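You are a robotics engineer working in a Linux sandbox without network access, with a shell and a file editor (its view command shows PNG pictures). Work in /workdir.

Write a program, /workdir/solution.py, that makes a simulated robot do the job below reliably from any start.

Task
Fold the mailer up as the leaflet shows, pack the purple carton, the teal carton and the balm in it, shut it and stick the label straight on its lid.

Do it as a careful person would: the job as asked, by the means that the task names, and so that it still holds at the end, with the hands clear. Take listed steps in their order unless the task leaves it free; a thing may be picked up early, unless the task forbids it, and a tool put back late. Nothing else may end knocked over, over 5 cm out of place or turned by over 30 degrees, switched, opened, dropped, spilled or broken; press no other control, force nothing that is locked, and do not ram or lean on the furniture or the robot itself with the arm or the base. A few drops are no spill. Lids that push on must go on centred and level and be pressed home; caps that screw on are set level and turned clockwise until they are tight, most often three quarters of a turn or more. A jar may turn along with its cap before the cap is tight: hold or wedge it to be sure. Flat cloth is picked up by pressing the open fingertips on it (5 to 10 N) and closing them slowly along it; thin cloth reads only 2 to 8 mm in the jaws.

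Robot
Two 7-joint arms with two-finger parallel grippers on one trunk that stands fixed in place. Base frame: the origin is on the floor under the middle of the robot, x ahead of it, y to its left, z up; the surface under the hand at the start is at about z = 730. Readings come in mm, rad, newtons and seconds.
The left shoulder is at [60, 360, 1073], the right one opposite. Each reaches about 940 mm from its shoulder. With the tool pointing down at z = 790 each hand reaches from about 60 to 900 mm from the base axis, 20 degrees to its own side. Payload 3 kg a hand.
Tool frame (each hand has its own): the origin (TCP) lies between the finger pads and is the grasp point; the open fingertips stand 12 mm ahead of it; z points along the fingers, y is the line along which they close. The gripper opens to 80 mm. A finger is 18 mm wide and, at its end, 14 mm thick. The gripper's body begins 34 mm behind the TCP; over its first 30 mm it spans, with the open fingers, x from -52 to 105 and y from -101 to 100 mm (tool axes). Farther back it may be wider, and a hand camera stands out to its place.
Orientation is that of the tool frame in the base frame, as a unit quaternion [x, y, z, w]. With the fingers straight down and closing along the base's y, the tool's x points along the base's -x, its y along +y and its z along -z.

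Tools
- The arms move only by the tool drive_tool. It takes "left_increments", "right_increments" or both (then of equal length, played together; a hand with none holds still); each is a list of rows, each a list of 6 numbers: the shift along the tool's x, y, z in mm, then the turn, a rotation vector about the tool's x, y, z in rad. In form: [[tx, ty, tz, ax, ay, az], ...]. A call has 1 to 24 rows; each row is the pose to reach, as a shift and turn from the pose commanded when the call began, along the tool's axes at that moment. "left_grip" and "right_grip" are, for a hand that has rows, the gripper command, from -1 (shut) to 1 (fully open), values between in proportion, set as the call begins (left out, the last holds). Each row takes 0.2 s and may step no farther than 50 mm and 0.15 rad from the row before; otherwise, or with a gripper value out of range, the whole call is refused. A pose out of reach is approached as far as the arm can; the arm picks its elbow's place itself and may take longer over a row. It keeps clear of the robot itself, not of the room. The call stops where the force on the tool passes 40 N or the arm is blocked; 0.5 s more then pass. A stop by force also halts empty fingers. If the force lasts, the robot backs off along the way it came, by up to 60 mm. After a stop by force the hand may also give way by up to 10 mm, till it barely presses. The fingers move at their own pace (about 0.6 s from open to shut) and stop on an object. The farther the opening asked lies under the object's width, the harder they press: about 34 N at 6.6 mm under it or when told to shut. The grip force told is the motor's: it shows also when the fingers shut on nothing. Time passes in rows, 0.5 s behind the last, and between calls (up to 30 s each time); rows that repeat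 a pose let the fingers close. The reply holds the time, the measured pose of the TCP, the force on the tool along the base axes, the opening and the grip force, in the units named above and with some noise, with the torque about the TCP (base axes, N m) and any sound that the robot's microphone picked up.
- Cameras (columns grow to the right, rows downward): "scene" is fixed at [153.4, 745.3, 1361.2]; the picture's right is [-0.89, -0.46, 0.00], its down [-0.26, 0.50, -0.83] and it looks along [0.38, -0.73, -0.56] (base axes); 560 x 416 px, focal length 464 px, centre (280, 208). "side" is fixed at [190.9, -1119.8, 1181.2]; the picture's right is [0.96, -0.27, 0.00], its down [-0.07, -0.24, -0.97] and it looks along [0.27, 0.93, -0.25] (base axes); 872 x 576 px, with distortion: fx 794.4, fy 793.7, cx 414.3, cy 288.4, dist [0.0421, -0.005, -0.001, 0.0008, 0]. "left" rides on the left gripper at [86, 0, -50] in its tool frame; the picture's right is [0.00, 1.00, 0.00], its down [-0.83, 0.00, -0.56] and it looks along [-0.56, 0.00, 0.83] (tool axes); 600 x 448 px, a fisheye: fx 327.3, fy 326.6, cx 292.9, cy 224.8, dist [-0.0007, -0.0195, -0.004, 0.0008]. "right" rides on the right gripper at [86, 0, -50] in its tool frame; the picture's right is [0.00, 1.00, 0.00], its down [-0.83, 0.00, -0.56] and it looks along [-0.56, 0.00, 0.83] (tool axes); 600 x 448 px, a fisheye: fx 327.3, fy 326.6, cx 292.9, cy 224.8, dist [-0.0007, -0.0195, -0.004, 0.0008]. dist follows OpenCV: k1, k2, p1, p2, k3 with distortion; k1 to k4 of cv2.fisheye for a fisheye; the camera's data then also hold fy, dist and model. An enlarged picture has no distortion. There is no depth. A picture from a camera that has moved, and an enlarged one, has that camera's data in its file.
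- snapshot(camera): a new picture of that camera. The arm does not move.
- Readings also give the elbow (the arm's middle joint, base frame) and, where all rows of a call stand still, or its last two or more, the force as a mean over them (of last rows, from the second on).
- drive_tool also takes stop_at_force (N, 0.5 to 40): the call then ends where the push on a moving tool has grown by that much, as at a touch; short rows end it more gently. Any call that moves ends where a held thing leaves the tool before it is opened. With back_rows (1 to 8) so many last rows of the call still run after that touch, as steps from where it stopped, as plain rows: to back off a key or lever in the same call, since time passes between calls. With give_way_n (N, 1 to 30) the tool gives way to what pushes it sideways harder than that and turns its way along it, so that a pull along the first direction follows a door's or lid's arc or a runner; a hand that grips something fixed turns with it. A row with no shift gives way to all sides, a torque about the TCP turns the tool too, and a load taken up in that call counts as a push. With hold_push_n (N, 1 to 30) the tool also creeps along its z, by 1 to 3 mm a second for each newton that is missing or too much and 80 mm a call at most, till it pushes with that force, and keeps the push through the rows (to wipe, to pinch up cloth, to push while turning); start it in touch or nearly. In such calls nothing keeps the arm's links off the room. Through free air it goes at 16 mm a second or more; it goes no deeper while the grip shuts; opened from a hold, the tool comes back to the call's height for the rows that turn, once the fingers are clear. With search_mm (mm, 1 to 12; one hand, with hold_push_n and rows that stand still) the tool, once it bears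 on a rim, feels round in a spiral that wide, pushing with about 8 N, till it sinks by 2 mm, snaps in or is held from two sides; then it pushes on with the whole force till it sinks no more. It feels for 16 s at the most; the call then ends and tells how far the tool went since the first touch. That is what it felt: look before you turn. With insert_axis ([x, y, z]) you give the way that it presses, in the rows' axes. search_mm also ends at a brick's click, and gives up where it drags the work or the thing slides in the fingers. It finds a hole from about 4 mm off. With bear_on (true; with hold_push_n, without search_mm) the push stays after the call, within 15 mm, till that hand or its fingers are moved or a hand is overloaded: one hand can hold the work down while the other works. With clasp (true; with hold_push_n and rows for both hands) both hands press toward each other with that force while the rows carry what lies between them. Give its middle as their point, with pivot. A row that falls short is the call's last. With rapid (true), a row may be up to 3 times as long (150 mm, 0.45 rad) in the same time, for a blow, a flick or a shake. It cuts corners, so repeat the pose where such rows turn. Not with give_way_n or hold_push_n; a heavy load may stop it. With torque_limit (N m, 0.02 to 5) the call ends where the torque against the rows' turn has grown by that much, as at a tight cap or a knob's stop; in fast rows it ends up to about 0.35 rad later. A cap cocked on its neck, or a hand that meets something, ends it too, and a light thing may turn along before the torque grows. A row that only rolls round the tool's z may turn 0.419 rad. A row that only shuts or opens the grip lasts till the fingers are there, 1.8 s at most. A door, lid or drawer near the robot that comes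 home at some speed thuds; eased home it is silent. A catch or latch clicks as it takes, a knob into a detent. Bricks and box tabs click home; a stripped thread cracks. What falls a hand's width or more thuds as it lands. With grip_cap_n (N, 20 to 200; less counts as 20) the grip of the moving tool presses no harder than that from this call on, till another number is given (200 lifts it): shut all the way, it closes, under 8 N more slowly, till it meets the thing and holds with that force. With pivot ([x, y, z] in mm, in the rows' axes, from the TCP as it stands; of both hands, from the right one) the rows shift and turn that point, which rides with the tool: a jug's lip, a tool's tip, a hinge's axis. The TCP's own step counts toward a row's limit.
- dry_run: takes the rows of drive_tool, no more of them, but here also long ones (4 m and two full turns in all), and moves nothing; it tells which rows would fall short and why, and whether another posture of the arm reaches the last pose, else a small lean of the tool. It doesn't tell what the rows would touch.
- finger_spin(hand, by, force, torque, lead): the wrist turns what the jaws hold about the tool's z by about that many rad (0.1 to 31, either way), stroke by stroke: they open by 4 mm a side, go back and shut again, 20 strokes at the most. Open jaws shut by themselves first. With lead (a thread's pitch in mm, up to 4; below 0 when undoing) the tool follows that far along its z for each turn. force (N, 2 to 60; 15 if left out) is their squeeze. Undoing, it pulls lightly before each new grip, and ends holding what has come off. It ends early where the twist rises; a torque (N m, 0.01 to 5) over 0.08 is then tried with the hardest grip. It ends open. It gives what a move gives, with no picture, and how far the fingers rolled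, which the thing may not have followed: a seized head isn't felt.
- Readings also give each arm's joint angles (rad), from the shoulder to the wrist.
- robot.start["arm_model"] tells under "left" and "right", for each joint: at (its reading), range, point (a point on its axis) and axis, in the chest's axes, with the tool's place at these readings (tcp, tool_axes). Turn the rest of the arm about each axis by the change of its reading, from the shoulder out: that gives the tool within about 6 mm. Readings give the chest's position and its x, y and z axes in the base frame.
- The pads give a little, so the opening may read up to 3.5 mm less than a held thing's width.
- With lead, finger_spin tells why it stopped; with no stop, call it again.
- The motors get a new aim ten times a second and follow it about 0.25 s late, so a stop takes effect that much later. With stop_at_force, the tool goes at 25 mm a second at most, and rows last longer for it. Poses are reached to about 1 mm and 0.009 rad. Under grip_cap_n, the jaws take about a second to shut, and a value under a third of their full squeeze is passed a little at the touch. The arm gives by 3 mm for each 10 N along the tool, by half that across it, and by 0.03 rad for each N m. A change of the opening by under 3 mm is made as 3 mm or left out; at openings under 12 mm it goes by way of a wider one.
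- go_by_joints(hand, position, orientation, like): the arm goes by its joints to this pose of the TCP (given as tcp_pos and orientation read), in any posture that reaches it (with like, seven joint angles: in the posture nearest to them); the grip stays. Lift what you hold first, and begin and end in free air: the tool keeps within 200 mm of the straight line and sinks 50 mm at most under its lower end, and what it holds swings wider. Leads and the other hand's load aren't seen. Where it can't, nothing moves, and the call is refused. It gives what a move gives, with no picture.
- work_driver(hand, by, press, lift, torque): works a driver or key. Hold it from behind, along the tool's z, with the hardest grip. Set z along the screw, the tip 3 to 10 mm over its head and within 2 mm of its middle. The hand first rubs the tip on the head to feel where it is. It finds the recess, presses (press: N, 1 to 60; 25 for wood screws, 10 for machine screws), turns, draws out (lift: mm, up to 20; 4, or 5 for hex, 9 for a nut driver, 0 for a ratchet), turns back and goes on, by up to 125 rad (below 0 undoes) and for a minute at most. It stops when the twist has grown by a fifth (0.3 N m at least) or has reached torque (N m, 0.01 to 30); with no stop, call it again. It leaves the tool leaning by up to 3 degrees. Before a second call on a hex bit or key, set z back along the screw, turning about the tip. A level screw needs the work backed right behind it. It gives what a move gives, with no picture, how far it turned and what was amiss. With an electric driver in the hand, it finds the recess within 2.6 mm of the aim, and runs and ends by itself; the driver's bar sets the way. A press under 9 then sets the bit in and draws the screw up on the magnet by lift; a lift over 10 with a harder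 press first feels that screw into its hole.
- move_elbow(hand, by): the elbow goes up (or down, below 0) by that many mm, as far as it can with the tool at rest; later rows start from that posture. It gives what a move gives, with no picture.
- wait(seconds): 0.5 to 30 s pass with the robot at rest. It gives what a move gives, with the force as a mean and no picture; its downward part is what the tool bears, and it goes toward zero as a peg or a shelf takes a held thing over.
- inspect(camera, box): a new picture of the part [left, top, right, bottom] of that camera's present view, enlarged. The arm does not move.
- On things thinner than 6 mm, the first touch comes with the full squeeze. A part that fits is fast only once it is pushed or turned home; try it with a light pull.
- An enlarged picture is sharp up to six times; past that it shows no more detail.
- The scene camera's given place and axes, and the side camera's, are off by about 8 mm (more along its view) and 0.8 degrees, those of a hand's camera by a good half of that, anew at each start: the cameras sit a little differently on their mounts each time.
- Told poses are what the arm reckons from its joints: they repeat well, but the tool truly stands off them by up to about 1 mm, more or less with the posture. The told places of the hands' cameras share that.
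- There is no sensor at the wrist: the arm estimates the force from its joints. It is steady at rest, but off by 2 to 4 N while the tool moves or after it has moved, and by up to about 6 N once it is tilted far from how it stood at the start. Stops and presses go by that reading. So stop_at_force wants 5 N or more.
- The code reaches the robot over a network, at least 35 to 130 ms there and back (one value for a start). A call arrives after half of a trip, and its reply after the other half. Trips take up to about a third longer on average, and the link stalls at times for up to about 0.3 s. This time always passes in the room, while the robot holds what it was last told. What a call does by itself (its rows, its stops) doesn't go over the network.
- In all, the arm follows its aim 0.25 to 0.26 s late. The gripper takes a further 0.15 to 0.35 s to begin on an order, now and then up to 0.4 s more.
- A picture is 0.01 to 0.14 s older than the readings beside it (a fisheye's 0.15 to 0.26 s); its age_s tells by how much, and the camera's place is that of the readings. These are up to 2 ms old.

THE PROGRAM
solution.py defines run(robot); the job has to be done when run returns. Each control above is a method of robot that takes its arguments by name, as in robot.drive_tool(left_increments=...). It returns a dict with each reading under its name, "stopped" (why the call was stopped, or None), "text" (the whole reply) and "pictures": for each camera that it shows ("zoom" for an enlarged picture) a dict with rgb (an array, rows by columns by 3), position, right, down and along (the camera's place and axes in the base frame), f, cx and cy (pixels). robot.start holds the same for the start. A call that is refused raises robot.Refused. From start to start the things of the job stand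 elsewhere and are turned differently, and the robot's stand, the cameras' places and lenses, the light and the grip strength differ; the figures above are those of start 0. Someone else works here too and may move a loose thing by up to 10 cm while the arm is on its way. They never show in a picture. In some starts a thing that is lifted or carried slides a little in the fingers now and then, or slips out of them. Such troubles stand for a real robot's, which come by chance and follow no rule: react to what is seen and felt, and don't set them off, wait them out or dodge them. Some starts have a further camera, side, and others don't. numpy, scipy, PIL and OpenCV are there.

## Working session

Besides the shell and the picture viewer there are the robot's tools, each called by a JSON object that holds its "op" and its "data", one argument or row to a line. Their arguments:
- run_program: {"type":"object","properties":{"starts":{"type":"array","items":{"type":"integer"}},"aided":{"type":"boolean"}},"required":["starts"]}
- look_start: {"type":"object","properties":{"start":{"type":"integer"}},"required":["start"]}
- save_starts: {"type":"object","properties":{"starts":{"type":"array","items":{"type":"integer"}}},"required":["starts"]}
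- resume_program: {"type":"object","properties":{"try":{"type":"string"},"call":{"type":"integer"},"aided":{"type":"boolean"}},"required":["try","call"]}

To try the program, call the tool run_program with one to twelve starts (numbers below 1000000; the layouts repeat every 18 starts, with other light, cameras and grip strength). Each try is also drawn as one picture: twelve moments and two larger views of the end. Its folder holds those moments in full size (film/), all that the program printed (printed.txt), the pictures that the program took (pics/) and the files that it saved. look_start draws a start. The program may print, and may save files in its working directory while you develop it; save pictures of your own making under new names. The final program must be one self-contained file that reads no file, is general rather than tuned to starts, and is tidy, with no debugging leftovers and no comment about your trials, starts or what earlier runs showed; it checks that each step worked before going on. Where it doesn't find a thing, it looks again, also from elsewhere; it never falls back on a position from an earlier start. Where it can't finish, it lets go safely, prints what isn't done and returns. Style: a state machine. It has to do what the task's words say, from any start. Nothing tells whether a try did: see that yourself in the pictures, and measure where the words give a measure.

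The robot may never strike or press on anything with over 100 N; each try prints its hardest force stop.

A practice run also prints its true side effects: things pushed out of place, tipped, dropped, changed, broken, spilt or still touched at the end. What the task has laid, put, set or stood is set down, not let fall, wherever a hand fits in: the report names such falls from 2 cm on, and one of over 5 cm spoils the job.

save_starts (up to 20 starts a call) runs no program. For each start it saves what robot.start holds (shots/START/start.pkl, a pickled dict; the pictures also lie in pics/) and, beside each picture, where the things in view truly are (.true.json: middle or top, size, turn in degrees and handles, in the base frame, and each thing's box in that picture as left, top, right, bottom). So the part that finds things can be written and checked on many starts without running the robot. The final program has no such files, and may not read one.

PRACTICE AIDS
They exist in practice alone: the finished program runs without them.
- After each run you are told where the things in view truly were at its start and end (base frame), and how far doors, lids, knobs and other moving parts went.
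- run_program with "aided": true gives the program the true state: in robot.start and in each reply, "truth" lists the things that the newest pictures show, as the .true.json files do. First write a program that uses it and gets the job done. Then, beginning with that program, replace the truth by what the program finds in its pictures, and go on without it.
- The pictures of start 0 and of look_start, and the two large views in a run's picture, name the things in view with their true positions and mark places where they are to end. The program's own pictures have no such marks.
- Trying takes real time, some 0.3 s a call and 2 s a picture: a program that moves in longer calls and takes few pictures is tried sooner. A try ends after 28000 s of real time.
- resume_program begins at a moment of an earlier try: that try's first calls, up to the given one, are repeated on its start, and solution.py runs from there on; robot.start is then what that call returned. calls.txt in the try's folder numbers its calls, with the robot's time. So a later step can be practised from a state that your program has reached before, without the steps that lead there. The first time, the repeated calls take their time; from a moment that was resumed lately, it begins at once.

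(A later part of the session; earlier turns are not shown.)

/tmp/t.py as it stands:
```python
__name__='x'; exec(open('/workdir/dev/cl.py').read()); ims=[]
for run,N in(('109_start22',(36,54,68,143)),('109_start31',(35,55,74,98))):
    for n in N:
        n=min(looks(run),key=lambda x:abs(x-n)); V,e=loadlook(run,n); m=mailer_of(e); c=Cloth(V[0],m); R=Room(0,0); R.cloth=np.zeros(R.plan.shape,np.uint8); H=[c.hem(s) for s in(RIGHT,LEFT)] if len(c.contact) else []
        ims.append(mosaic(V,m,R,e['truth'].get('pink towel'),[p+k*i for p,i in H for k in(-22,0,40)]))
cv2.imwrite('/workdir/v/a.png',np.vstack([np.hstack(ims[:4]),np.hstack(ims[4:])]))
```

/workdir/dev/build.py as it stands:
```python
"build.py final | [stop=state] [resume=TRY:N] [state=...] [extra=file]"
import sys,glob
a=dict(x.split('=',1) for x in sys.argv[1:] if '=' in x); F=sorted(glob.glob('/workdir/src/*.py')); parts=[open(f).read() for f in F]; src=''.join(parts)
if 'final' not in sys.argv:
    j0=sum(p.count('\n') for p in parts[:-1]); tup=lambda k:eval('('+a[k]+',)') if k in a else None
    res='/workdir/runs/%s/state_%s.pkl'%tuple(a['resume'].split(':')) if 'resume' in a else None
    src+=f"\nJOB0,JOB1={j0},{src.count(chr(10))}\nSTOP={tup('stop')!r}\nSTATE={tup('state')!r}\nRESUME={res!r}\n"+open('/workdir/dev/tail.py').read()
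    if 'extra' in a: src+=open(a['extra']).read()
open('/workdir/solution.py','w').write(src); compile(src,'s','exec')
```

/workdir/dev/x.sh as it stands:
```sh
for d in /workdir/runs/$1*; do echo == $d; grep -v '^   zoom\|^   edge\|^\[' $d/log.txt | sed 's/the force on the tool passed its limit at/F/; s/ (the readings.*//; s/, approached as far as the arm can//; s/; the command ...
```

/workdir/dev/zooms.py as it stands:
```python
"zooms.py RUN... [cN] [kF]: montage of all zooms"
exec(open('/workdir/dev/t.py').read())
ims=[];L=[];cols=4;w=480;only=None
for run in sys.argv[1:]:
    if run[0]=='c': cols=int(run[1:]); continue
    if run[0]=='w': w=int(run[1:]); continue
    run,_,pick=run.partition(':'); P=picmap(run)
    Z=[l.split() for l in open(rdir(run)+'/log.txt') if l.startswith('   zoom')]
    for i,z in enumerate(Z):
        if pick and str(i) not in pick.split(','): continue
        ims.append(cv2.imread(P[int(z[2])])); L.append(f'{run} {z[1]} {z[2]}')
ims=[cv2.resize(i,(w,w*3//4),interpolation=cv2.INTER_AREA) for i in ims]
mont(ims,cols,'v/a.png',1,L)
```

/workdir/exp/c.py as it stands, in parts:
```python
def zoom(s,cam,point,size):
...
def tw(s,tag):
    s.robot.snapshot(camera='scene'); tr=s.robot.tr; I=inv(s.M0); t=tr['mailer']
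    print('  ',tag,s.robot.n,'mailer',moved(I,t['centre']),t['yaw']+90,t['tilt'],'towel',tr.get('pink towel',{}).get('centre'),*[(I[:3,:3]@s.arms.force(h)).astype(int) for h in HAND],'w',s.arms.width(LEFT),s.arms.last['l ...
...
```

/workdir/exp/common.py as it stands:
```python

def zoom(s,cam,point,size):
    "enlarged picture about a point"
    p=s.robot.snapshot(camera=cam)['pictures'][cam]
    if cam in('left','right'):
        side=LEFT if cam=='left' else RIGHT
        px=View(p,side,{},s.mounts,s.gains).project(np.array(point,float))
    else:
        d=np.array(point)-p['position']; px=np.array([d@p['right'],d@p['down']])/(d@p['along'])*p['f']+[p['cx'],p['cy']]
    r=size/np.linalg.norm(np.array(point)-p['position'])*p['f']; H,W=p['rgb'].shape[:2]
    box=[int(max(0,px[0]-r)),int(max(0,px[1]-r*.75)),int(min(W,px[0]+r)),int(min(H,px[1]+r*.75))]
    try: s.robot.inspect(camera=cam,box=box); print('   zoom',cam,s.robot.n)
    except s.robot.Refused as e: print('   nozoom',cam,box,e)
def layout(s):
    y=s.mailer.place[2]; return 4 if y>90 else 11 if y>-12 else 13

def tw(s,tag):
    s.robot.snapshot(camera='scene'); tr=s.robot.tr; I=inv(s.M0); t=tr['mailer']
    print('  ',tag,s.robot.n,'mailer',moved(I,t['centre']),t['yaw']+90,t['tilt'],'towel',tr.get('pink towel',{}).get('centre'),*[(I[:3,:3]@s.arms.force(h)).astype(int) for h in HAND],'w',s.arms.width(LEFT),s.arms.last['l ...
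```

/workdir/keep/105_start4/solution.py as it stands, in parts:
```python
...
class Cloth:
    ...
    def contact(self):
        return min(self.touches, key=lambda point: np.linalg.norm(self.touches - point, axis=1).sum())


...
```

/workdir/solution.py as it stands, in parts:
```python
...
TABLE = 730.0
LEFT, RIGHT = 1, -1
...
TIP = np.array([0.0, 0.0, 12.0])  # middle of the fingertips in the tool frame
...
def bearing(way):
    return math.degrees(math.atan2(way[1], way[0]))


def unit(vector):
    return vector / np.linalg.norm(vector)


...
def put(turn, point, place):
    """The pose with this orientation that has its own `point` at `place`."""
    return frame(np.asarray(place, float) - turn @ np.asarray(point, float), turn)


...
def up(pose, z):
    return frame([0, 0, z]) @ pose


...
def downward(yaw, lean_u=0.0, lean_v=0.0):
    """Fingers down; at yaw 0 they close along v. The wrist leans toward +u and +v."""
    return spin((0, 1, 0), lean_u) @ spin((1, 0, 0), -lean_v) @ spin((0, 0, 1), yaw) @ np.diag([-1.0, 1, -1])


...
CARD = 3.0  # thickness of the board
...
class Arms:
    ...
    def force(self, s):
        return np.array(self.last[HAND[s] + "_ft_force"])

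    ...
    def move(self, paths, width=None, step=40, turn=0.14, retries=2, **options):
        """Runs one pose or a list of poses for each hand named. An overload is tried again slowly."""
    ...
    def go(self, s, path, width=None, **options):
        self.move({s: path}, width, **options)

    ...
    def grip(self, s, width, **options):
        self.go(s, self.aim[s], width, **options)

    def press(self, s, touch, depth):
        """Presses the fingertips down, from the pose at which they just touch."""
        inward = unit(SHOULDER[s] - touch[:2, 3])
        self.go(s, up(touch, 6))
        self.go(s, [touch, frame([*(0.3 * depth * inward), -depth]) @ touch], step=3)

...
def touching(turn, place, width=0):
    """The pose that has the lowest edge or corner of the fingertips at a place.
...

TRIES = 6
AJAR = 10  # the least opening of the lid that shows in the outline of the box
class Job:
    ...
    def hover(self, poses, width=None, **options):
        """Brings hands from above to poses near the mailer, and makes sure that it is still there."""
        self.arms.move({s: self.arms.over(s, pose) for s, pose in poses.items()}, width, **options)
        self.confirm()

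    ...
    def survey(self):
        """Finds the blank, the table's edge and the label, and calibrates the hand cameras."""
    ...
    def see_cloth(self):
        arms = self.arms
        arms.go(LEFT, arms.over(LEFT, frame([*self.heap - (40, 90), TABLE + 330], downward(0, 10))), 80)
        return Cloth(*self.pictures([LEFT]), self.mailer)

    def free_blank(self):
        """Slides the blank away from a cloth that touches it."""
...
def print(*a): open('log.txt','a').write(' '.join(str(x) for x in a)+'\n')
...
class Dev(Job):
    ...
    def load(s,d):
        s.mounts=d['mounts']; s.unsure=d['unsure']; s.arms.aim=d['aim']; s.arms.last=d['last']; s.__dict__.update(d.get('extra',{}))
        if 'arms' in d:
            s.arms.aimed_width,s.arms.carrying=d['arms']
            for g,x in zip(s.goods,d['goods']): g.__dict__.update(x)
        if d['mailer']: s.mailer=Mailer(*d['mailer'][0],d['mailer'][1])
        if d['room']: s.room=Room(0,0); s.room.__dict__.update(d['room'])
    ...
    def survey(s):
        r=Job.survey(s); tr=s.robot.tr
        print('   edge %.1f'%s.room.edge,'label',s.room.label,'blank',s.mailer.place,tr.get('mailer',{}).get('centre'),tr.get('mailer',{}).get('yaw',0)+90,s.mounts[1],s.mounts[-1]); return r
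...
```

```bash
cd /workdir && cat >> exp/common.py <<'E'
def which(s):
    import glob,os
    p=np.array(s.robot.start['pictures']['scene']['position'])
    for f in glob.glob('/workdir/shots/*/pics/000_scene.json'):
        if np.abs(np.array(__import__('json').load(open(f))['position'])-p).max()<.11: return int(f.split('/')[3])
E
ls shots/103/pics | head -4; cat exp/common.py - > exp/c.py <<'E'
VAR={103:'A',121:'B',139:'C',157:'D',101:'A',119:'B',112:'A',130:'B'}
def exp(s):
    var=VAR[which(s)]; print('VAR',var); s.survey(); s.free_blank(); arms=s.arms; cloth=s.see_cloth(); s.M0=s.mailer.pose
    point,inward=cloth.hem(RIGHT); k=cloth.contact.mean(0); back=unit(s.heap-k); yaw0=bearing(inward)%180-90
    far=max(cloth.contact,key=lambda p:np.linalg.norm(p-point)); p0=point+7*inward
    if var=='D': p0=k+22*back; yaw0=-105
    def hem(place,z,t=0): return put(downward(yaw0+t),TIP,[*place,TABLE+z])
    hold=touching(downward(90,8,-15),[*k-200*back,TABLE+CARD]) if var not in 'CD' else touching(downward(90,8,-15),[*k-260*back,TABLE+CARD])
    s.hover({LEFT:hem(p0,90),RIGHT:up(hold,90)},{LEFT:80 if var=='D' else 50,RIGHT:0}); arms.move({LEFT:hem(p0,20),RIGHT:up(hold,20)},step=15)
    arms.go(LEFT,hem(p0,5*(var=='D')),step=4); arms.grip(LEFT,0); arms.go(LEFT,hem(p0,10)); arms.press(RIGHT,hold,8)
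    along=unit(far+25*back-p0)
    if var=='A': path=[hem(point+d*inward,z) for d,z in((11,30),(21,42),(50,55))]+[hem(s.heap+30*back,100)]
    if var=='B': path=[hem(p0+d*along,z) for d,z in((8,26),(25,38),(60,48),(130,55))]+[hem(s.heap+30*back,100)]
    if var=='C': path=[hem(p0+d*along,z,t) for d,z,t in((6,14,45),(12,16,90),(18,18,135),(24,20,180))]+[hem(p0+24*along,50,180),hem(s.heap,80,180)]
    if var=='D': path=[hem(p0,10,t) for t in range(40,281,40)]+[hem(p0,45,280),hem(s.heap,60,280)]
    rows=[r[LEFT] for r in arms.rows({LEFT:path},9,.14)]; o=[]
    for i in range(0,len(rows),2):
        arms.go(LEFT,rows[i:i+2],retries=3); f=np.linalg.norm(arms.force(LEFT)); o.append(int(f))
        if f>16: break
    print('F',o); tw(s,'pulled'); zoom(s,'scene',[*k,TABLE+30],150)
Dev.exp=exp
E
python dev/build.py state="'exp'" extra=exp/c.py && sed -i 's/^TRIES = 6/TRIES = 1/' solution.py && echo ok
```

```text
000_left.json
000_left.png
000_left.true.json
000_right.json
ok
```

{"op": "run_program", "data": {
  "starts": [103,121,139,157,101,119,112,130],
  "aided": true
}}

```text
start 103: the program ran to its end; ended at 60 s after 59 calls; force stops 0; side effects: swap box front is still touched; mani towel is still touched; picture: runs/113_start103/film.png
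truly, at the start (base frame, mm): mailer middle [452.0, 232.0, 732.0], turned -106.0 degrees; purple carton middle [698.0, -30.0, 749.0], turned -73.0 degrees; mailer inside top [455.0, 231.0, 733.0], turned -106.0 degrees; teal carton middle [643.0, -45.0, 749.0], turned -75.0 degrees; balm middle [589.0, -60.0, 747.0], turned -78.0 degrees; label middle [372.0, -163.0, 805.0], turned -82.0 degrees; goods board middle [643.0, -45.0, 733.0], turned -75.0 degrees; swatch stick middle [608.0, -318.0, 748.0], turned 90.0 degrees; swatch stick middle [642.0, -318.0, 748.0], turned 91.0 degrees; swatch stick middle [574.0, -318.0, 748.0], turned 89.0 degrees; swatch stick middle [679.0, -318.0, 748.0], turned 89.0 degrees; label feeder middle [410.0, -158.0, 767.0], turned -82.0 degrees; mailer back wall middle [541.0, 206.0, 732.0], turned to -0.1 degrees (shut 90.0, open 0.0); swatch stick middle [713.0, -318.0, 748.0], turned 90.0 degrees; stick rest middle [660.0, -320.0, 737.0], turned -90.0 degrees; swatch stick middle [747.0, -318.0, 748.0], turned 91.0 degrees
truly, at the end (base frame, mm): mailer middle [451.0, 278.0, 748.0], turned -103.0 degrees; purple carton middle [698.0, -30.0, 749.0], turned -73.0 degrees; mailer inside top [455.0, 277.0, 750.0], turned -103.0 degrees; teal carton middle [643.0, -45.0, 749.0], turned -75.0 degrees; balm middle [589.0, -60.0, 747.0], turned -78.0 degrees; label middle [372.0, -163.0, 805.0], turned -82.0 degrees; mailer front wall middle [361.0, 299.0, 739.0], turned to 7.5 degrees (shut 90.0, open 0.0); pink towel middle [558.0, 536.0, 757.0], its own corners [[613.0, 624.0, 733.0], [502.0, 549.0, 732.0], [430.0, 465.0, 735.0], [713.0, 486.0, 741.0]], 26% lying open; mailer right front ear middle [335.0, 180.0, 732.0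], turned to 4.5 degrees (shut 90.0, open 0.0); mailer left inner wall middle [491.0, 468.0, 785.0], turned to 2.4 degrees (shut 90.0, open 0.0); mailer right outer wall middle [422.0, 152.0, 740.0], turned to 4.7 degrees (shut 90.0, open 0.0); mailer left wall top middle [485.0, 437.0, 773.0], turned to 2.6 degrees (shut 90.0, open 0.0); mailer right wall top middle [414.0, 118.0, 740.0], turned to 0.0 degrees (shut 90.0, open 0.0); mailer left back ear middle [567.0, 376.0, 769.0], turned to 0.2 degrees (shut 90.0, open 0.0); mailer left outer wall middle [479.0, 404.0, 764.0], turned to 10.8 degrees (shut 90.0, open 0.0); mailer left front ear middle [390.0, 418.0, 749.0], turned to 0.1 degrees (shut 90.0, open 0.0)
truly, parts that move: mailer back wall turns from 90 (shut) to 0 (open) degrees: -0.1 at the start, -1.6 to -0 on the way, -1.6 at the end; mailer front wall turns from 90 (shut) to 0 (open) degrees: -0 at the start, -0 to 8 on the way, 7.5 at the end; mailer left front ear turns from 90 (shut) to 0 (open) degrees: -0 at the start, -0 to 0.1 on the way, 0.1 at the end; mailer left outer wall turns from 90 (shut) to 0 (open) degrees: 1 at the start, -0 to 15.7 on the way, 10.8 at the end; mailer right inner wall turns from 90 (shut) to 0 (open) degrees: -0 at the start, -0 to -0 on the way, -0 at the end; mailer left wall top turns from 90 (shut) to 0 (open) degrees: 1.3 at the start, 1.3 to 4.2 on the way, 2.6 at the end; mailer right front ear turns from 90 (shut) to 0 (open) degrees: 0.1 at the start, 0.1 to 4.5 on the way, 4.5 at the end; mailer right outer wall turns from 90 (shut) to 0 (open) degrees: 0.2 at the start, -0 to 4.7 on the way, 4.7 at the end

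start 121: the program ran to its end; ended at 78 s after 72 calls; force stops 0; side effects: swap box is still touched; mani towel is still touched; picture: runs/113_start121/film.png
truly, at the start (base frame, mm): mailer middle [452.0, 232.0, 732.0], turned -106.0 degrees; purple carton middle [698.0, -30.0, 749.0], turned -73.0 degrees; mailer inside top [455.0, 231.0, 733.0], turned -106.0 degrees; teal carton middle [643.0, -45.0, 749.0], turned -75.0 degrees; balm middle [589.0, -60.0, 747.0], turned -78.0 degrees; label middle [372.0, -163.0, 805.0], turned -83.0 degrees; mailer left outer wall middle [488.0, 357.0, 732.0], turned to 1.0 degrees (shut 90.0, open 0.0); mailer left wall top middle [498.0, 390.0, 733.0], turned to 1.3 degrees (shut 90.0, open 0.0); mailer left back ear middle [574.0, 324.0, 732.0], turned to -0.0 degrees (shut 90.0, open 0.0); mailer left inner wall middle [507.0, 423.0, 735.0], turned to 1.3 degrees (shut 90.0, open 0.0); mailer left front ear middle [398.0, 375.0, 732.0], turned to -0.0 degrees (shut 90.0, open 0.0); goods board middle [643.0, -45.0, 733.0], turned -75.0 degrees; mailer back wall middle [541.0, 206.0, 732.0], turned to -0.1 degrees (shut 90.0, open 0.0); mailer front wall middle [363.0, 258.0, 732.0], turned to -0.0 degrees (shut 90.0, open 0.0); swatch stick middle [679.0, -318.0, 748.0], turned 89.0 degrees; swatch stick middle [641.0, -318.0, 748.0], turned 91.0 degrees
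truly, at the end (base frame, mm): mailer middle [404.0, 198.0, 731.0], turned -105.0 degrees; purple carton middle [698.0, -30.0, 749.0], turned -73.0 degrees; mailer inside top [408.0, 197.0, 733.0], turned -105.0 degrees; teal carton middle [643.0, -45.0, 749.0], turned -75.0 degrees; balm middle [589.0, -60.0, 747.0], turned -78.0 degrees; label middle [372.0, -163.0, 805.0], turned -83.0 degrees; mailer front wall middle [315.0, 222.0, 732.0], turned to 0.1 degrees (shut 90.0, open 0.0); mailer left front ear middle [348.0, 340.0, 732.0], turned to 0.0 degrees (shut 90.0, open 0.0); pink towel middle [559.0, 534.0, 761.0], its own corners [[624.0, 620.0, 738.0], [502.0, 549.0, 733.0], [550.0, 439.0, 733.0], [661.0, 419.0, 733.0]], 26% lying open; mailer left outer wall middle [438.0, 324.0, 732.0], turned to 0.2 degrees (shut 90.0, open 0.0); mailer left wall top middle [447.0, 357.0, 732.0], turned to 0.3 degrees (shut 90.0, open 0.0); mailer back wall middle [494.0, 174.0, 732.0], turned to -0.0 degrees (shut 90.0, open 0.0); mailer left inner wall middle [456.0, 390.0, 732.0], turned to 0.5 degrees (shut 90.0, open 0.0); mailer left back ear middle [525.0, 293.0, 732.0], turned to 0.0 degrees (shut 90.0, open 0.0); mailer right front ear middle [284.0, 104.0, 732.0], turned to 0.1 degrees (shut 90.0, open 0.0); mailer right outer wall middle [371.0, 73.0, 732.0], turned to 0.0 degrees (shut 90.0, open 0.0)
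truly, parts that move: mailer left outer wall turns from 90 (shut) to 0 (open) degrees: 1 at the start, -0 to 9.4 on the way, 0.2 at the end; mailer left wall top turns from 90 (shut) to 0 (open) degrees: 1.3 at the start, 0.3 to 4.3 on the way, 0.3 at the end; mailer left back ear turns from 90 (shut) to 0 (open) degrees: -0 at the start, -0 to -0 on the way, 0 at the end; mailer left inner wall turns from 90 (shut) to 0 (open) degrees: 1.3 at the start, 0.5 to 3.7 on the way, 0.5 at the end; mailer left front ear turns from 90 (shut) to 0 (open) degrees: -0 at the start, -0 to -0 on the way, 0 at the end; mailer back wall turns from 90 (shut) to 0 (open) degrees: -0.1 at the start, -0.1 to 0 on the way, -0 at the end; mailer front wall turns from 90 (shut) to 0 (open) degrees: -0 at the start, -0 to 0.1 on the way, 0.1 at the end; mailer right inner wall turns from 90 (shut) to 0 (open) degrees: -0 at the start, -0 to -0 on the way, -0 at the end

start 139: the program ran to its end; ended at 75 s after 64 calls; force stops 1, the hardest at 53 N; side effects: swap box is still touched; swap box front is still touched; mani towel is still touched; picture: runs/113_start139/film.png
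truly, at the start (base frame, mm): mailer middle [452.0, 232.0, 732.0], turned -106.0 degrees; purple carton middle [698.0, -30.0, 749.0], turned -73.0 degrees; mailer inside top [455.0, 231.0, 733.0], turned -106.0 degrees; teal carton middle [643.0, -45.0, 749.0], turned -75.0 degrees; balm middle [589.0, -60.0, 747.0], turned -78.0 degrees; label middle [372.0, -163.0, 805.0], turned -82.0 degrees; mailer back wall middle [541.0, 206.0, 732.0], turned to -0.1 degrees (shut 90.0, open 0.0); mailer left back ear middle [574.0, 324.0, 732.0], turned to -0.0 degrees (shut 90.0, open 0.0); mailer left outer wall middle [488.0, 357.0, 732.0], turned to 1.0 degrees (shut 90.0, open 0.0); mailer left wall top middle [497.0, 390.0, 733.0], turned to 1.3 degrees (shut 90.0, open 0.0); mailer lid middle [629.0, 181.0, 732.0], turned to 0.1 degrees (shut 90.0, open 0.0); mailer front wall middle [362.0, 258.0, 732.0], turned to -0.0 degrees (shut 90.0, open 0.0); label feeder middle [410.0, -158.0, 767.0], turned -82.0 degrees; mailer left lid wing middle [660.0, 287.0, 732.0], turned to -0.0 degrees (shut 90.0, open 0.0); goods board middle [643.0, -45.0, 733.0], turned -75.0 degrees; mailer left inner wall middle [507.0, 423.0, 735.0], turned to 1.3 degrees (shut 90.0, open 0.0)
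truly, at the end (base frame, mm): mailer middle [401.0, 179.0, 732.0], turned -109.0 degrees; purple carton middle [698.0, -33.0, 749.0], turned -68.0 degrees; mailer inside top [405.0, 178.0, 733.0], turned -109.0 degrees; teal carton middle [645.0, -52.0, 749.0], turned -71.0 degrees; balm middle [591.0, -70.0, 747.0], turned -74.0 degrees; label middle [372.0, -163.0, 805.0], turned -82.0 degrees; mailer front wall middle [314.0, 209.0, 731.0], turned to 0.0 degrees (shut 90.0, open 0.0); mailer left inner wall middle [466.0, 367.0, 739.0], turned to 2.5 degrees (shut 90.0, open 0.0); pink towel middle [531.0, 504.0, 750.0], its own corners [[614.0, 623.0, 733.0], [502.0, 548.0, 733.0], [427.0, 395.0, 733.0], [628.0, 403.0, 733.0]], 33% lying open; mailer left wall top middle [455.0, 335.0, 735.0], turned to 2.5 degrees (shut 90.0, open 0.0); mailer left front ear middle [354.0, 325.0, 732.0], turned to 0.5 degrees (shut 90.0, open 0.0); mailer right front ear middle [275.0, 93.0, 732.0], turned to 1.2 degrees (shut 90.0, open 0.0); mailer left outer wall middle [443.0, 302.0, 733.0], turned to 2.8 degrees (shut 90.0, open 0.0); mailer right outer wall middle [359.0, 56.0, 732.0], turned to 0.1 degrees (shut 90.0, open 0.0); mailer left back ear middle [528.0, 265.0, 732.0], turned to 0.0 degrees (shut 90.0, open 0.0); mailer back wall middle [489.0, 149.0, 732.0], turned to -0.0 degrees (shut 90.0, open 0.0)
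truly, parts that move: mailer back wall turns from 90 (shut) to 0 (open) degrees: -0.1 at the start, -0.1 to -0 on the way, -0 at the end; mailer left back ear turns from 90 (shut) to 0 (open) degrees: -0 at the start, -0 to -0 on the way, 0 at the end; mailer left outer wall turns from 90 (shut) to 0 (open) degrees: 1 at the start, -0 to 4.7 on the way, 2.8 at the end; mailer left wall top turns from 90 (shut) to 0 (open) degrees: 1.3 at the start, 1.3 to 4.9 on the way, 2.5 at the end; mailer lid turns from 90 (shut) to 0 (open) degrees: 0.1 at the start, 0.1 to 0.1 on the way, 0.1 at the end; mailer front wall turns from 90 (shut) to 0 (open) degrees: -0 at the start, -0 to 0.1 on the way, 0 at the end; mailer left lid wing turns from 90 (shut) to 0 (open) degrees: -0 at the start, -0 to -0 on the way, -0 at the end; mailer left inner wall turns from 90 (shut) to 0 (open) degrees: 1.3 at the start, 1.3 to 5.3 on the way, 2.5 at the end

start 157: the program ran to its end; ended at 83 s after 77 calls; force stops 0; side effects: swap box is still touched; mani towel is still touched; picture: runs/113_start157/film.png
truly, at the start (base frame, mm): mailer middle [452.0, 232.0, 732.0], turned -106.0 degrees; purple carton middle [698.0, -30.0, 749.0], turned -73.0 degrees; mailer inside top [455.0, 231.0, 733.0], turned -106.0 degrees; teal carton middle [643.0, -45.0, 749.0], turned -75.0 degrees; balm middle [589.0, -60.0, 747.0], turned -78.0 degrees; label middle [372.0, -163.0, 805.0], turned -83.0 degrees; swatch stick middle [679.0, -318.0, 748.0], turned 89.0 degrees; swatch stick middle [641.0, -318.0, 748.0], turned 91.0 degrees; swatch stick middle [713.0, -318.0, 748.0], turned 90.0 degrees; swatch stick middle [608.0, -318.0, 748.0], turned 90.0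 degrees; swatch stick middle [746.0, -318.0, 748.0], turned 91.0 degrees; goods board middle [643.0, -45.0, 733.0], turned -75.0 degrees; swatch stick middle [574.0, -318.0, 748.0], turned 89.0 degrees; stick rest middle [660.0, -320.0, 737.0], turned -90.0 degrees; mailer back wall middle [541.0, 206.0, 732.0], turned to -0.1 degrees (shut 90.0, open 0.0); label feeder middle [410.0, -158.0, 767.0], turned -83.0 degrees
truly, at the end (base frame, mm): mailer middle [408.0, 194.0, 731.0], turned -109.0 degrees; purple carton middle [698.0, -31.0, 749.0], turned -72.0 degrees; mailer inside top [412.0, 192.0, 733.0], turned -109.0 degrees; teal carton middle [643.0, -47.0, 749.0], turned -74.0 degrees; balm middle [590.0, -62.0, 747.0], turned -77.0 degrees; label middle [372.0, -163.0, 805.0], turned -83.0 degrees; mailer front wall middle [321.0, 224.0, 732.0], turned to 0.1 degrees (shut 90.0, open 0.0); pink towel middle [532.0, 501.0, 757.0], its own corners [[434.0, 624.0, 733.0], [451.0, 412.0, 736.0], [647.0, 532.0, 733.0], [619.0, 550.0, 737.0]], 31% lying open; mailer right front ear middle [282.0, 108.0, 732.0], turned to 0.2 degrees (shut 90.0, open 0.0); mailer right outer wall middle [366.0, 71.0, 732.0], turned to 0.2 degrees (shut 90.0, open 0.0); mailer back wall middle [496.0, 163.0, 731.0], turned to -0.0 degrees (shut 90.0, open 0.0); mailer left front ear middle [362.0, 339.0, 732.0], turned to 0.0 degrees (shut 90.0, open 0.0); mailer right wall top middle [355.0, 38.0, 732.0], turned to 0.1 degrees (shut 90.0, open 0.0); mailer left outer wall middle [451.0, 317.0, 732.0], turned to 0.1 degrees (shut 90.0, open 0.0); mailer right back ear middle [455.0, 48.0, 732.0], turned to 0.2 degrees (shut 90.0, open 0.0); mailer right inner wall middle [343.0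, 5.0, 732.0], turned to 0.0 degrees (shut 90.0, open 0.0)
truly, parts that move: mailer back wall turns from 90 (shut) to 0 (open) degrees: -0.1 at the start, -0.1 to -0 on the way, -0 at the end; mailer front wall turns from 90 (shut) to 0 (open) degrees: -0 at the start, -0 to 0.1 on the way, 0.1 at the end; mailer left front ear turns from 90 (shut) to 0 (open) degrees: -0 at the start, -0 to -0 on the way, 0 at the end; mailer left outer wall turns from 90 (shut) to 0 (open) degrees: 1 at the start, -0 to 3.8 on the way, 0.1 at the end; mailer right inner wall turns from 90 (shut) to 0 (open) degrees: -0 at the start, -0 to -0 on the way, 0 at the end; mailer left wall top turns from 90 (shut) to 0 (open) degrees: 1.3 at the start, -0.2 to 2.2 on the way, -0.2 at the end; mailer right front ear turns from 90 (shut) to 0 (open) degrees: 0.1 at the start, 0.1 to 0.2 on the way, 0.2 at the end; mailer right wall top turns from 90 (shut) to 0 (open) degrees: -0 at the start, -0 to 0.1 on the way, 0.1 at the end

start 101: the program ran to its end; ended at 70 s after 64 calls; force stops 0; side effects: swap box front is still touched; mani towel is still touched; picture: runs/113_start101/film.png
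truly, at the start (base frame, mm): mailer middle [455.0, 212.0, 732.0], turned -98.0 degrees; purple carton middle [692.0, -166.0, 749.0], turned -89.0 degrees; mailer inside top [459.0, 212.0, 733.0], turned -98.0 degrees; teal carton middle [635.0, -164.0, 749.0], turned -91.0 degrees; balm middle [579.0, -163.0, 747.0], turned -94.0 degrees; label middle [354.0, -224.0, 805.0], turned -71.0 degrees; label feeder middle [389.0, -211.0, 767.0], turned -71.0 degrees; goods board middle [635.0, -164.0, 733.0], turned -91.0 degrees; swatch stick middle [524.0, -368.0, 748.0], turned 89.0 degrees; swatch stick middle [558.0, -368.0, 748.0], turned 90.0 degrees; swatch stick middle [592.0, -368.0, 748.0], turned 91.0 degrees; swatch stick middle [629.0, -368.0, 748.0], turned 89.0 degrees; swatch stick middle [663.0, -368.0, 748.0], turned 90.0 degrees; stick rest middle [610.0, -370.0, 737.0], turned -90.0 degrees; mailer back wall middle [547.0, 200.0, 732.0], turned to -0.2 degrees (shut 90.0, open 0.0); swatch stick middle [697.0, -368.0, 748.0], turned 91.0 degrees
truly, at the end (base frame, mm): mailer middle [447.0, 139.0, 732.0], turned -91.0 degrees; purple carton middle [692.0, -166.0, 749.0], turned -89.0 degrees; mailer inside top [451.0, 139.0, 733.0], turned -91.0 degrees; teal carton middle [635.0, -164.0, 749.0], turned -91.0 degrees; balm middle [579.0, -163.0, 747.0], turned -94.0 degrees; label middle [354.0, -224.0, 805.0], turned -71.0 degrees; mailer front wall middle [354.0, 141.0, 731.0], turned to 0.0 degrees (shut 90.0, open 0.0); mailer left front ear middle [358.0, 264.0, 732.0], turned to 1.3 degrees (shut 90.0, open 0.0); pink towel middle [517.0, 470.0, 760.0], its own corners [[561.0, 578.0, 733.0], [443.0, 444.0, 734.0], [502.0, 327.0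, 739.0], [691.0, 478.0, 752.0]], 29% lying open; mailer left outer wall middle [450.0, 269.0, 732.0], turned to 1.6 degrees (shut 90.0, open 0.0); mailer left wall top middle [451.0, 304.0, 733.0], turned to 0.8 degrees (shut 90.0, open 0.0); mailer right front ear middle [352.0, 19.0, 732.0], turned to 1.3 degrees (shut 90.0, open 0.0); mailer left inner wall middle [452.0, 338.0, 735.0], turned to 1.0 degrees (shut 90.0, open 0.0); mailer back wall middle [540.0, 137.0, 732.0], turned to 0.0 degrees (shut 90.0, open 0.0); mailer right outer wall middle [443.0, 9.0, 732.0], turned to 0.7 degrees (shut 90.0, open 0.0); mailer left back ear middle [541.0, 259.0, 732.0], turned to 0.0 degrees (shut 90.0, open 0.0)
truly, parts that move: mailer back wall turns from 90 (shut) to 0 (open) degrees: -0.2 at the start, -1.4 to -0 on the way, 0 at the end; mailer front wall turns from 90 (shut) to 0 (open) degrees: 0 at the start, 0 to 5.6 on the way, 0 at the end; mailer left front ear turns from 90 (shut) to 0 (open) degrees: -0 at the start, -0 to 1.3 on the way, 1.3 at the end; mailer left outer wall turns from 90 (shut) to 0 (open) degrees: 1.4 at the start, -0 to 12.8 on the way, 1.6 at the end; mailer right inner wall turns from 90 (shut) to 0 (open) degrees: 0.1 at the start, 0.1 to 0.1 on the way, 0.1 at the end; mailer left wall top turns from 90 (shut) to 0 (open) degrees: 1.5 at the start, 0.8 to 4.9 on the way, 0.8 at the end; mailer left inner wall turns from 90 (shut) to 0 (open) degrees: 1.3 at the start, 1 to 4.5 on the way, 1 at the end; mailer right wall top turns from 90 (shut) to 0 (open) degrees: 0.1 at the start, 0.1 to 0.1 on the way, 0.1 at the end

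start 119: the program ran to its end; ended at 78 s after 76 calls; force stops 2, the hardest at 40 N; side effects: swap box front is still touched; mani towel is still touched; picture: runs/113_start119/film.png
truly, at the start (base frame, mm): mailer middle [455.0, 212.0, 732.0], turned -98.0 degrees; purple carton middle [692.0, -166.0, 749.0], turned -89.0 degrees; mailer inside top [459.0, 211.0, 733.0], turned -98.0 degrees; teal carton middle [635.0, -165.0, 749.0], turned -92.0 degrees; balm middle [579.0, -163.0, 747.0], turned -95.0 degrees; label middle [353.0, -224.0, 805.0], turned -71.0 degrees; mailer back wall middle [548.0, 200.0, 732.0], turned to -0.2 degrees (shut 90.0, open 0.0); mailer left outer wall middle [472.0, 341.0, 733.0], turned to 1.4 degrees (shut 90.0, open 0.0); mailer left back ear middle [562.0, 321.0, 732.0], turned to -0.0 degrees (shut 90.0, open 0.0); mailer front wall middle [363.0, 224.0, 732.0], turned to 0.0 degrees (shut 90.0, open 0.0); swatch stick middle [558.0, -368.0, 748.0], turned 90.0 degrees; mailer left wall top middle [477.0, 375.0, 734.0], turned to 1.5 degrees (shut 90.0, open 0.0); swatch stick middle [524.0, -368.0, 748.0], turned 89.0 degrees; swatch stick middle [591.0, -368.0, 748.0], turned 91.0 degrees; label feeder middle [389.0, -212.0, 767.0], turned -71.0 degrees; mailer left front ear middle [380.0, 345.0, 732.0], turned to -0.0 degrees (shut 90.0, open 0.0)
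truly, at the end (base frame, mm): mailer middle [450.0, 152.0, 732.0], turned -69.0 degrees; purple carton middle [692.0, -166.0, 749.0], turned -89.0 degrees; mailer inside top [454.0, 154.0, 733.0], turned -69.0 degrees; teal carton middle [635.0, -165.0, 749.0], turned -92.0 degrees; balm middle [579.0, -163.0, 747.0], turned -95.0 degrees; label middle [353.0, -224.0, 805.0], turned -71.0 degrees; mailer front wall middle [363.0, 119.0, 731.0], turned to 0.0 degrees (shut 90.0, open 0.0); mailer left front ear middle [321.0, 234.0, 732.0], turned to 1.3 degrees (shut 90.0, open 0.0); mailer left outer wall middle [404.0, 274.0, 733.0], turned to 3.4 degrees (shut 90.0, open 0.0); pink towel middle [505.0, 474.0, 759.0], its own corners [[593.0, 594.0, 733.0], [391.0, 418.0, 733.0], [493.0, 330.0, 736.0], [556.0, 420.0, 739.0]], 37% lying open; mailer left wall top middle [392.0, 306.0, 735.0], turned to -0.0 degrees (shut 90.0, open 0.0); mailer left inner wall middle [380.0, 338.0, 738.0], turned to 0.3 degrees (shut 90.0, open 0.0); mailer back wall middle [537.0, 185.0, 732.0], turned to 0.1 degrees (shut 90.0, open 0.0); mailer left back ear middle [493.0, 299.0, 732.0], turned to 0.0 degrees (shut 90.0, open 0.0); mailer right front ear middle [408.0, 5.0, 732.0], turned to 0.7 degrees (shut 90.0, open 0.0); mailer right outer wall middle [496.0, 30.0, 732.0], turned to 0.5 degrees (shut 90.0, open 0.0)
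truly, parts that move: mailer back wall turns from 90 (shut) to 0 (open) degrees: -0.2 at the start, -2 to 0.1 on the way, 0.1 at the end; mailer left outer wall turns from 90 (shut) to 0 (open) degrees: 1.4 at the start, -0 to 21.2 on the way, 3.4 at the end; mailer left back ear turns from 90 (shut) to 0 (open) degrees: -0 at the start, -0 to -0 on the way, 0 at the end; mailer front wall turns from 90 (shut) to 0 (open) degrees: 0 at the start, 0 to 9 on the way, 0 at the end; mailer left wall top turns from 90 (shut) to 0 (open) degrees: 1.5 at the start, -0 to 8.7 on the way, -0 at the end; mailer left front ear turns from 90 (shut) to 0 (open) degrees: -0 at the start, -0 to 1.4 on the way, 1.3 at the end; mailer right inner wall turns from 90 (shut) to 0 (open) degrees: 0.1 at the start, 0.1 to 0.1 on the way, 0.1 at the end; mailer left inner wall turns from 90 (shut) to 0 (open) degrees: 1.3 at the start, 0.3 to 8 on the way, 0.3 at the end

start 112: the program ran to its end; ended at 68 s after 64 calls; force stops 0; side effects: swap box back is still touched; mani towel is still touched; picture: runs/113_start112/film.png
truly, at the start (base frame, mm): mailer middle [452.0, 220.0, 732.0], turned 18.0 degrees; purple carton middle [682.0, -126.0, 749.0], turned -138.0 degrees; mailer inside top [450.0, 223.0, 733.0], turned 18.0 degrees; teal carton middle [646.0, -83.0, 749.0], turned -140.0 degrees; balm middle [610.0, -40.0, 747.0], turned -143.0 degrees; label middle [395.0, -143.0, 805.0], turned -112.0 degrees; swatch stick middle [591.0, -318.0, 748.0], turned 91.0 degrees; swatch stick middle [558.0, -318.0, 748.0], turned 90.0 degrees; swatch stick middle [629.0, -318.0, 748.0], turned 89.0 degrees; label feeder middle [430.0, -157.0,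 767.0], turned -112.0 degrees; swatch stick middle [524.0, -318.0, 748.0], turned 89.0 degrees; swatch stick middle [663.0, -318.0, 748.0], turned 90.0 degrees; stick rest middle [610.0, -320.0, 737.0], turned -90.0 degrees; goods board middle [646.0, -83.0, 733.0], turned -140.0 degrees; swatch stick middle [696.0, -318.0, 748.0], turned 91.0 degrees; mailer right back ear middle [540.0, 344.0, 733.0], turned to -0.0 degrees (shut 90.0, open 0.0)
truly, at the end (base frame, mm): mailer middle [432.0, 146.0, 732.0], turned 18.0 degrees; purple carton middle [682.0, -126.0, 749.0], turned -138.0 degrees; mailer inside top [431.0, 150.0, 733.0], turned 18.0 degrees; teal carton middle [646.0, -83.0, 749.0], turned -140.0 degrees; balm middle [610.0, -40.0, 747.0], turned -143.0 degrees; label middle [395.0, -143.0, 805.0], turned -112.0 degrees; mailer left back ear middle [288.0, 197.0, 732.0], turned to 1.1 degrees (shut 90.0, open 0.0); mailer back wall middle [404.0, 235.0, 731.0], turned to -0.0 degrees (shut 90.0, open 0.0); mailer left lid wing middle [271.0, 289.0, 732.0], turned to 0.0 degrees (shut 90.0, open 0.0); mailer lid middle [377.0, 322.0, 732.0], turned to 0.6 degrees (shut 90.0, open 0.0); pink towel middle [530.0, 542.0, 759.0], its own corners [[559.0, 634.0, 733.0], [453.0, 545.0, 733.0], [418.0, 467.0, 733.0], [698.0, 540.0, 734.0]], 25% lying open; mailer left outer wall middle [308.0, 107.0, 732.0], turned to 0.8 degrees (shut 90.0, open 0.0); mailer tuck flap middle [350.0, 405.0, 733.0], turned to 1.1 degrees (shut 90.0, open 0.0); mailer left wall top middle [275.0, 96.0, 732.0], turned to -0.0 degrees (shut 90.0, open 0.0); mailer right lid wing middle [482.0, 356.0, 733.0], turned to 2.7 degrees (shut 90.0, open 0.0); mailer left inner wall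 middle [242.0, 86.0, 733.0], turned to -0.1 degrees (shut 90.0, open 0.0)
truly, parts that move: mailer right back ear turns from 90 (shut) to 0 (open) degrees: -0 at the start, -0 to -0 on the way, 0 at the end; mailer back wall turns from 90 (shut) to 0 (open) degrees: 0.7 at the start, -0 to 0.7 on the way, -0 at the end; mailer left back ear turns from 90 (shut) to 0 (open) degrees: 0 at the start, 0 to 1.1 on the way, 1.1 at the end; mailer lid turns from 90 (shut) to 0 (open) degrees: 1.2 at the start, 0.6 to 6.7 on the way, 0.6 at the end; mailer left outer wall turns from 90 (shut) to 0 (open) degrees: 0.2 at the start, 0.1 to 0.8 on the way, 0.8 at the end; mailer left lid wing turns from 90 (shut) to 0 (open) degrees: -0 at the start, -0 to -0 on the way, 0 at the end; mailer left wall top turns from 90 (shut) to 0 (open) degrees: -0 at the start, -0 to -0 on the way, -0 at the end; mailer front wall turns from 90 (shut) to 0 (open) degrees: -0 at the start, -0 to -0 on the way, -0 at the end

start 130: the program ran to its end; ended at 76 s after 69 calls; force stops 0; side effects: swap box back is still touched; mani towel is still touched; picture: runs/113_start130/film.png
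truly, at the start (base frame, mm): mailer middle [452.0, 220.0, 732.0], turned 18.0 degrees; purple carton middle [682.0, -126.0, 749.0], turned -138.0 degrees; mailer inside top [450.0, 223.0, 733.0], turned 18.0 degrees; teal carton middle [646.0, -82.0, 749.0], turned -140.0 degrees; balm middle [610.0, -39.0, 747.0], turned -143.0 degrees; label middle [395.0, -142.0, 805.0], turned -112.0 degrees; swatch stick middle [629.0, -318.0, 748.0], turned 89.0 degrees; swatch stick middle [592.0, -318.0, 748.0], turned 91.0 degrees; swatch stick middle [663.0, -318.0, 748.0], turned 90.0 degrees; swatch stick middle [558.0, -318.0, 748.0], turned 90.0 degrees; swatch stick middle [697.0, -318.0, 748.0], turned 91.0 degrees; stick rest middle [610.0, -320.0, 737.0], turned -90.0 degrees; swatch stick middle [524.0, -318.0, 748.0], turned 89.0 degrees; label feeder middle [430.0, -157.0, 767.0], turned -112.0 degrees; binding post middle [685.0, -445.0, 764.0], turned -90.0 degrees; goods board middle [646.0, -82.0, 733.0], turned -140.0 degrees
truly, at the end (base frame, mm): mailer middle [461.0, 189.0, 732.0], turned 42.0 degrees; purple carton middle [682.0, -126.0, 749.0], turned -138.0 degrees; mailer inside top [458.0, 192.0, 733.0], turned 42.0 degrees; teal carton middle [646.0, -82.0, 749.0], turned -140.0 degrees; balm middle [610.0, -39.0, 747.0], turned -143.0 degrees; label middle [395.0, -142.0, 805.0], turned -112.0 degrees; mailer back wall middle [398.0, 258.0, 731.0], turned to -0.0 degrees (shut 90.0, open 0.0); mailer left back ear middle [309.0, 175.0, 732.0], turned to 1.4 degrees (shut 90.0, open 0.0); mailer lid middle [337.0, 326.0, 732.0], turned to 0.7 degrees (shut 90.0, open 0.0); mailer left lid wing middle [255.0, 252.0, 732.0], turned to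 0.0 degrees (shut 90.0, open 0.0); pink towel middle [519.0, 532.0, 759.0], its own corners [[563.0, 631.0, 733.0], [454.0, 535.0, 733.0], [383.0, 544.0, 733.0], [603.0, 409.0, 757.0]], 25% lying open; mailer left outer wall middle [365.0, 102.0, 732.0], turned to 0.5 degrees (shut 90.0, open 0.0); mailer tuck flap middle [278.0, 391.0, 734.0], turned to 0.8 degrees (shut 90.0, open 0.0); mailer left wall top middle [339.0, 79.0, 732.0], turned to 0.0 degrees (shut 90.0, open 0.0); mailer right lid wing middle [418.0, 401.0, 732.0], turned to -0.3 degrees (shut 90.0, open 0.0); mailer right back ear middle [490.0, 339.0, 732.0], turned to 0.0 degrees (shut 90.0, open 0.0)
truly, parts that move: mailer back wall turns from 90 (shut) to 0 (open) degrees: 0.7 at the start, -0.1 to 0.7 on the way, -0 at the end; mailer left back ear turns from 90 (shut) to 0 (open) degrees: 0 at the start, 0 to 1.7 on the way, 1.4 at the end; mailer lid turns from 90 (shut) to 0 (open) degrees: 1.2 at the start, 0.7 to 13.6 on the way, 0.7 at the end; mailer left outer wall turns from 90 (shut) to 0 (open) degrees: 0.2 at the start, 0.1 to 1.7 on the way, 0.5 at the end; mailer left lid wing turns from 90 (shut) to 0 (open) degrees: -0 at the start, -0 to -0 on the way, 0 at the end; mailer left wall top turns from 90 (shut) to 0 (open) degrees: -0 at the start, -0 to -0 on the way, 0 at the end; mailer right back ear turns from 90 (shut) to 0 (open) degrees: -0 at the start, -0 to -0 on the way, 0 at the end; mailer front wall turns from 90 (shut) to 0 (open) degrees: -0 at the start, -0 to -0 on the way, -0 at the end
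```

```bash
cd /workdir; for n in 103 121 139 157 101 119 112 130; do echo -n "$n "; grep -h '^VAR\|^F \|   !\|exp:' runs/113_start$n/log.txt | sed 's/the force on the tool passed its limit at/F/; s/ (the readings.*//; s/, / /g' | tr '\n' ' ' | cut -c1-260; echo; done; python dev/zooms.py 113_start103 113_start121 113_start139 113_start157 113_start101 113_start119 113_start112 113_start130 c4 w380
```

```text
103 VAR A F [3 4 9 11 10 11 12 13 16] 

121 VAR B F [1 1 1 2 2 2 2 1 1 1 2 1 1 2 1 0 1 1 1 1 2 1] 

139 VAR C    ! 57  0 left hand out of reach approached as far as the arm can: row 2 (row 2: joint 7 at its end (1 is at the shoulder); short by 1.0 mm and 0.14 rad) exp: a pose is out of reach    ! 60 release 42 stopped in row 1 (right hand): F 53 N    ! 62 releas

157 VAR D F [2 2 2 5 0 1 1 3 2 2 1 0 2 1 1 1 0 2 2 2 2 4 1 2 1 1 2] 

101 VAR A F [1 1 3 2 1 5 6 1 0 1 1 1 1 1] 

119 VAR B    ! 52  0 stopped in row 2 (right hand): F 40 N    ! 56  0 stopped in row 2 (right hand): F 40 N F [1 3 4 5 7 11 5 10 7 2 3 1 3 3 1 2 2 1 1 1 1 1] 

112 VAR A F [3 1 2 1 2 2 2 1 1 1 4 2 2 2] 

130 VAR B F [3 2 3 4 3 5 5 7 10 2 2 2 2 2 2 2 1 3 3] 
```

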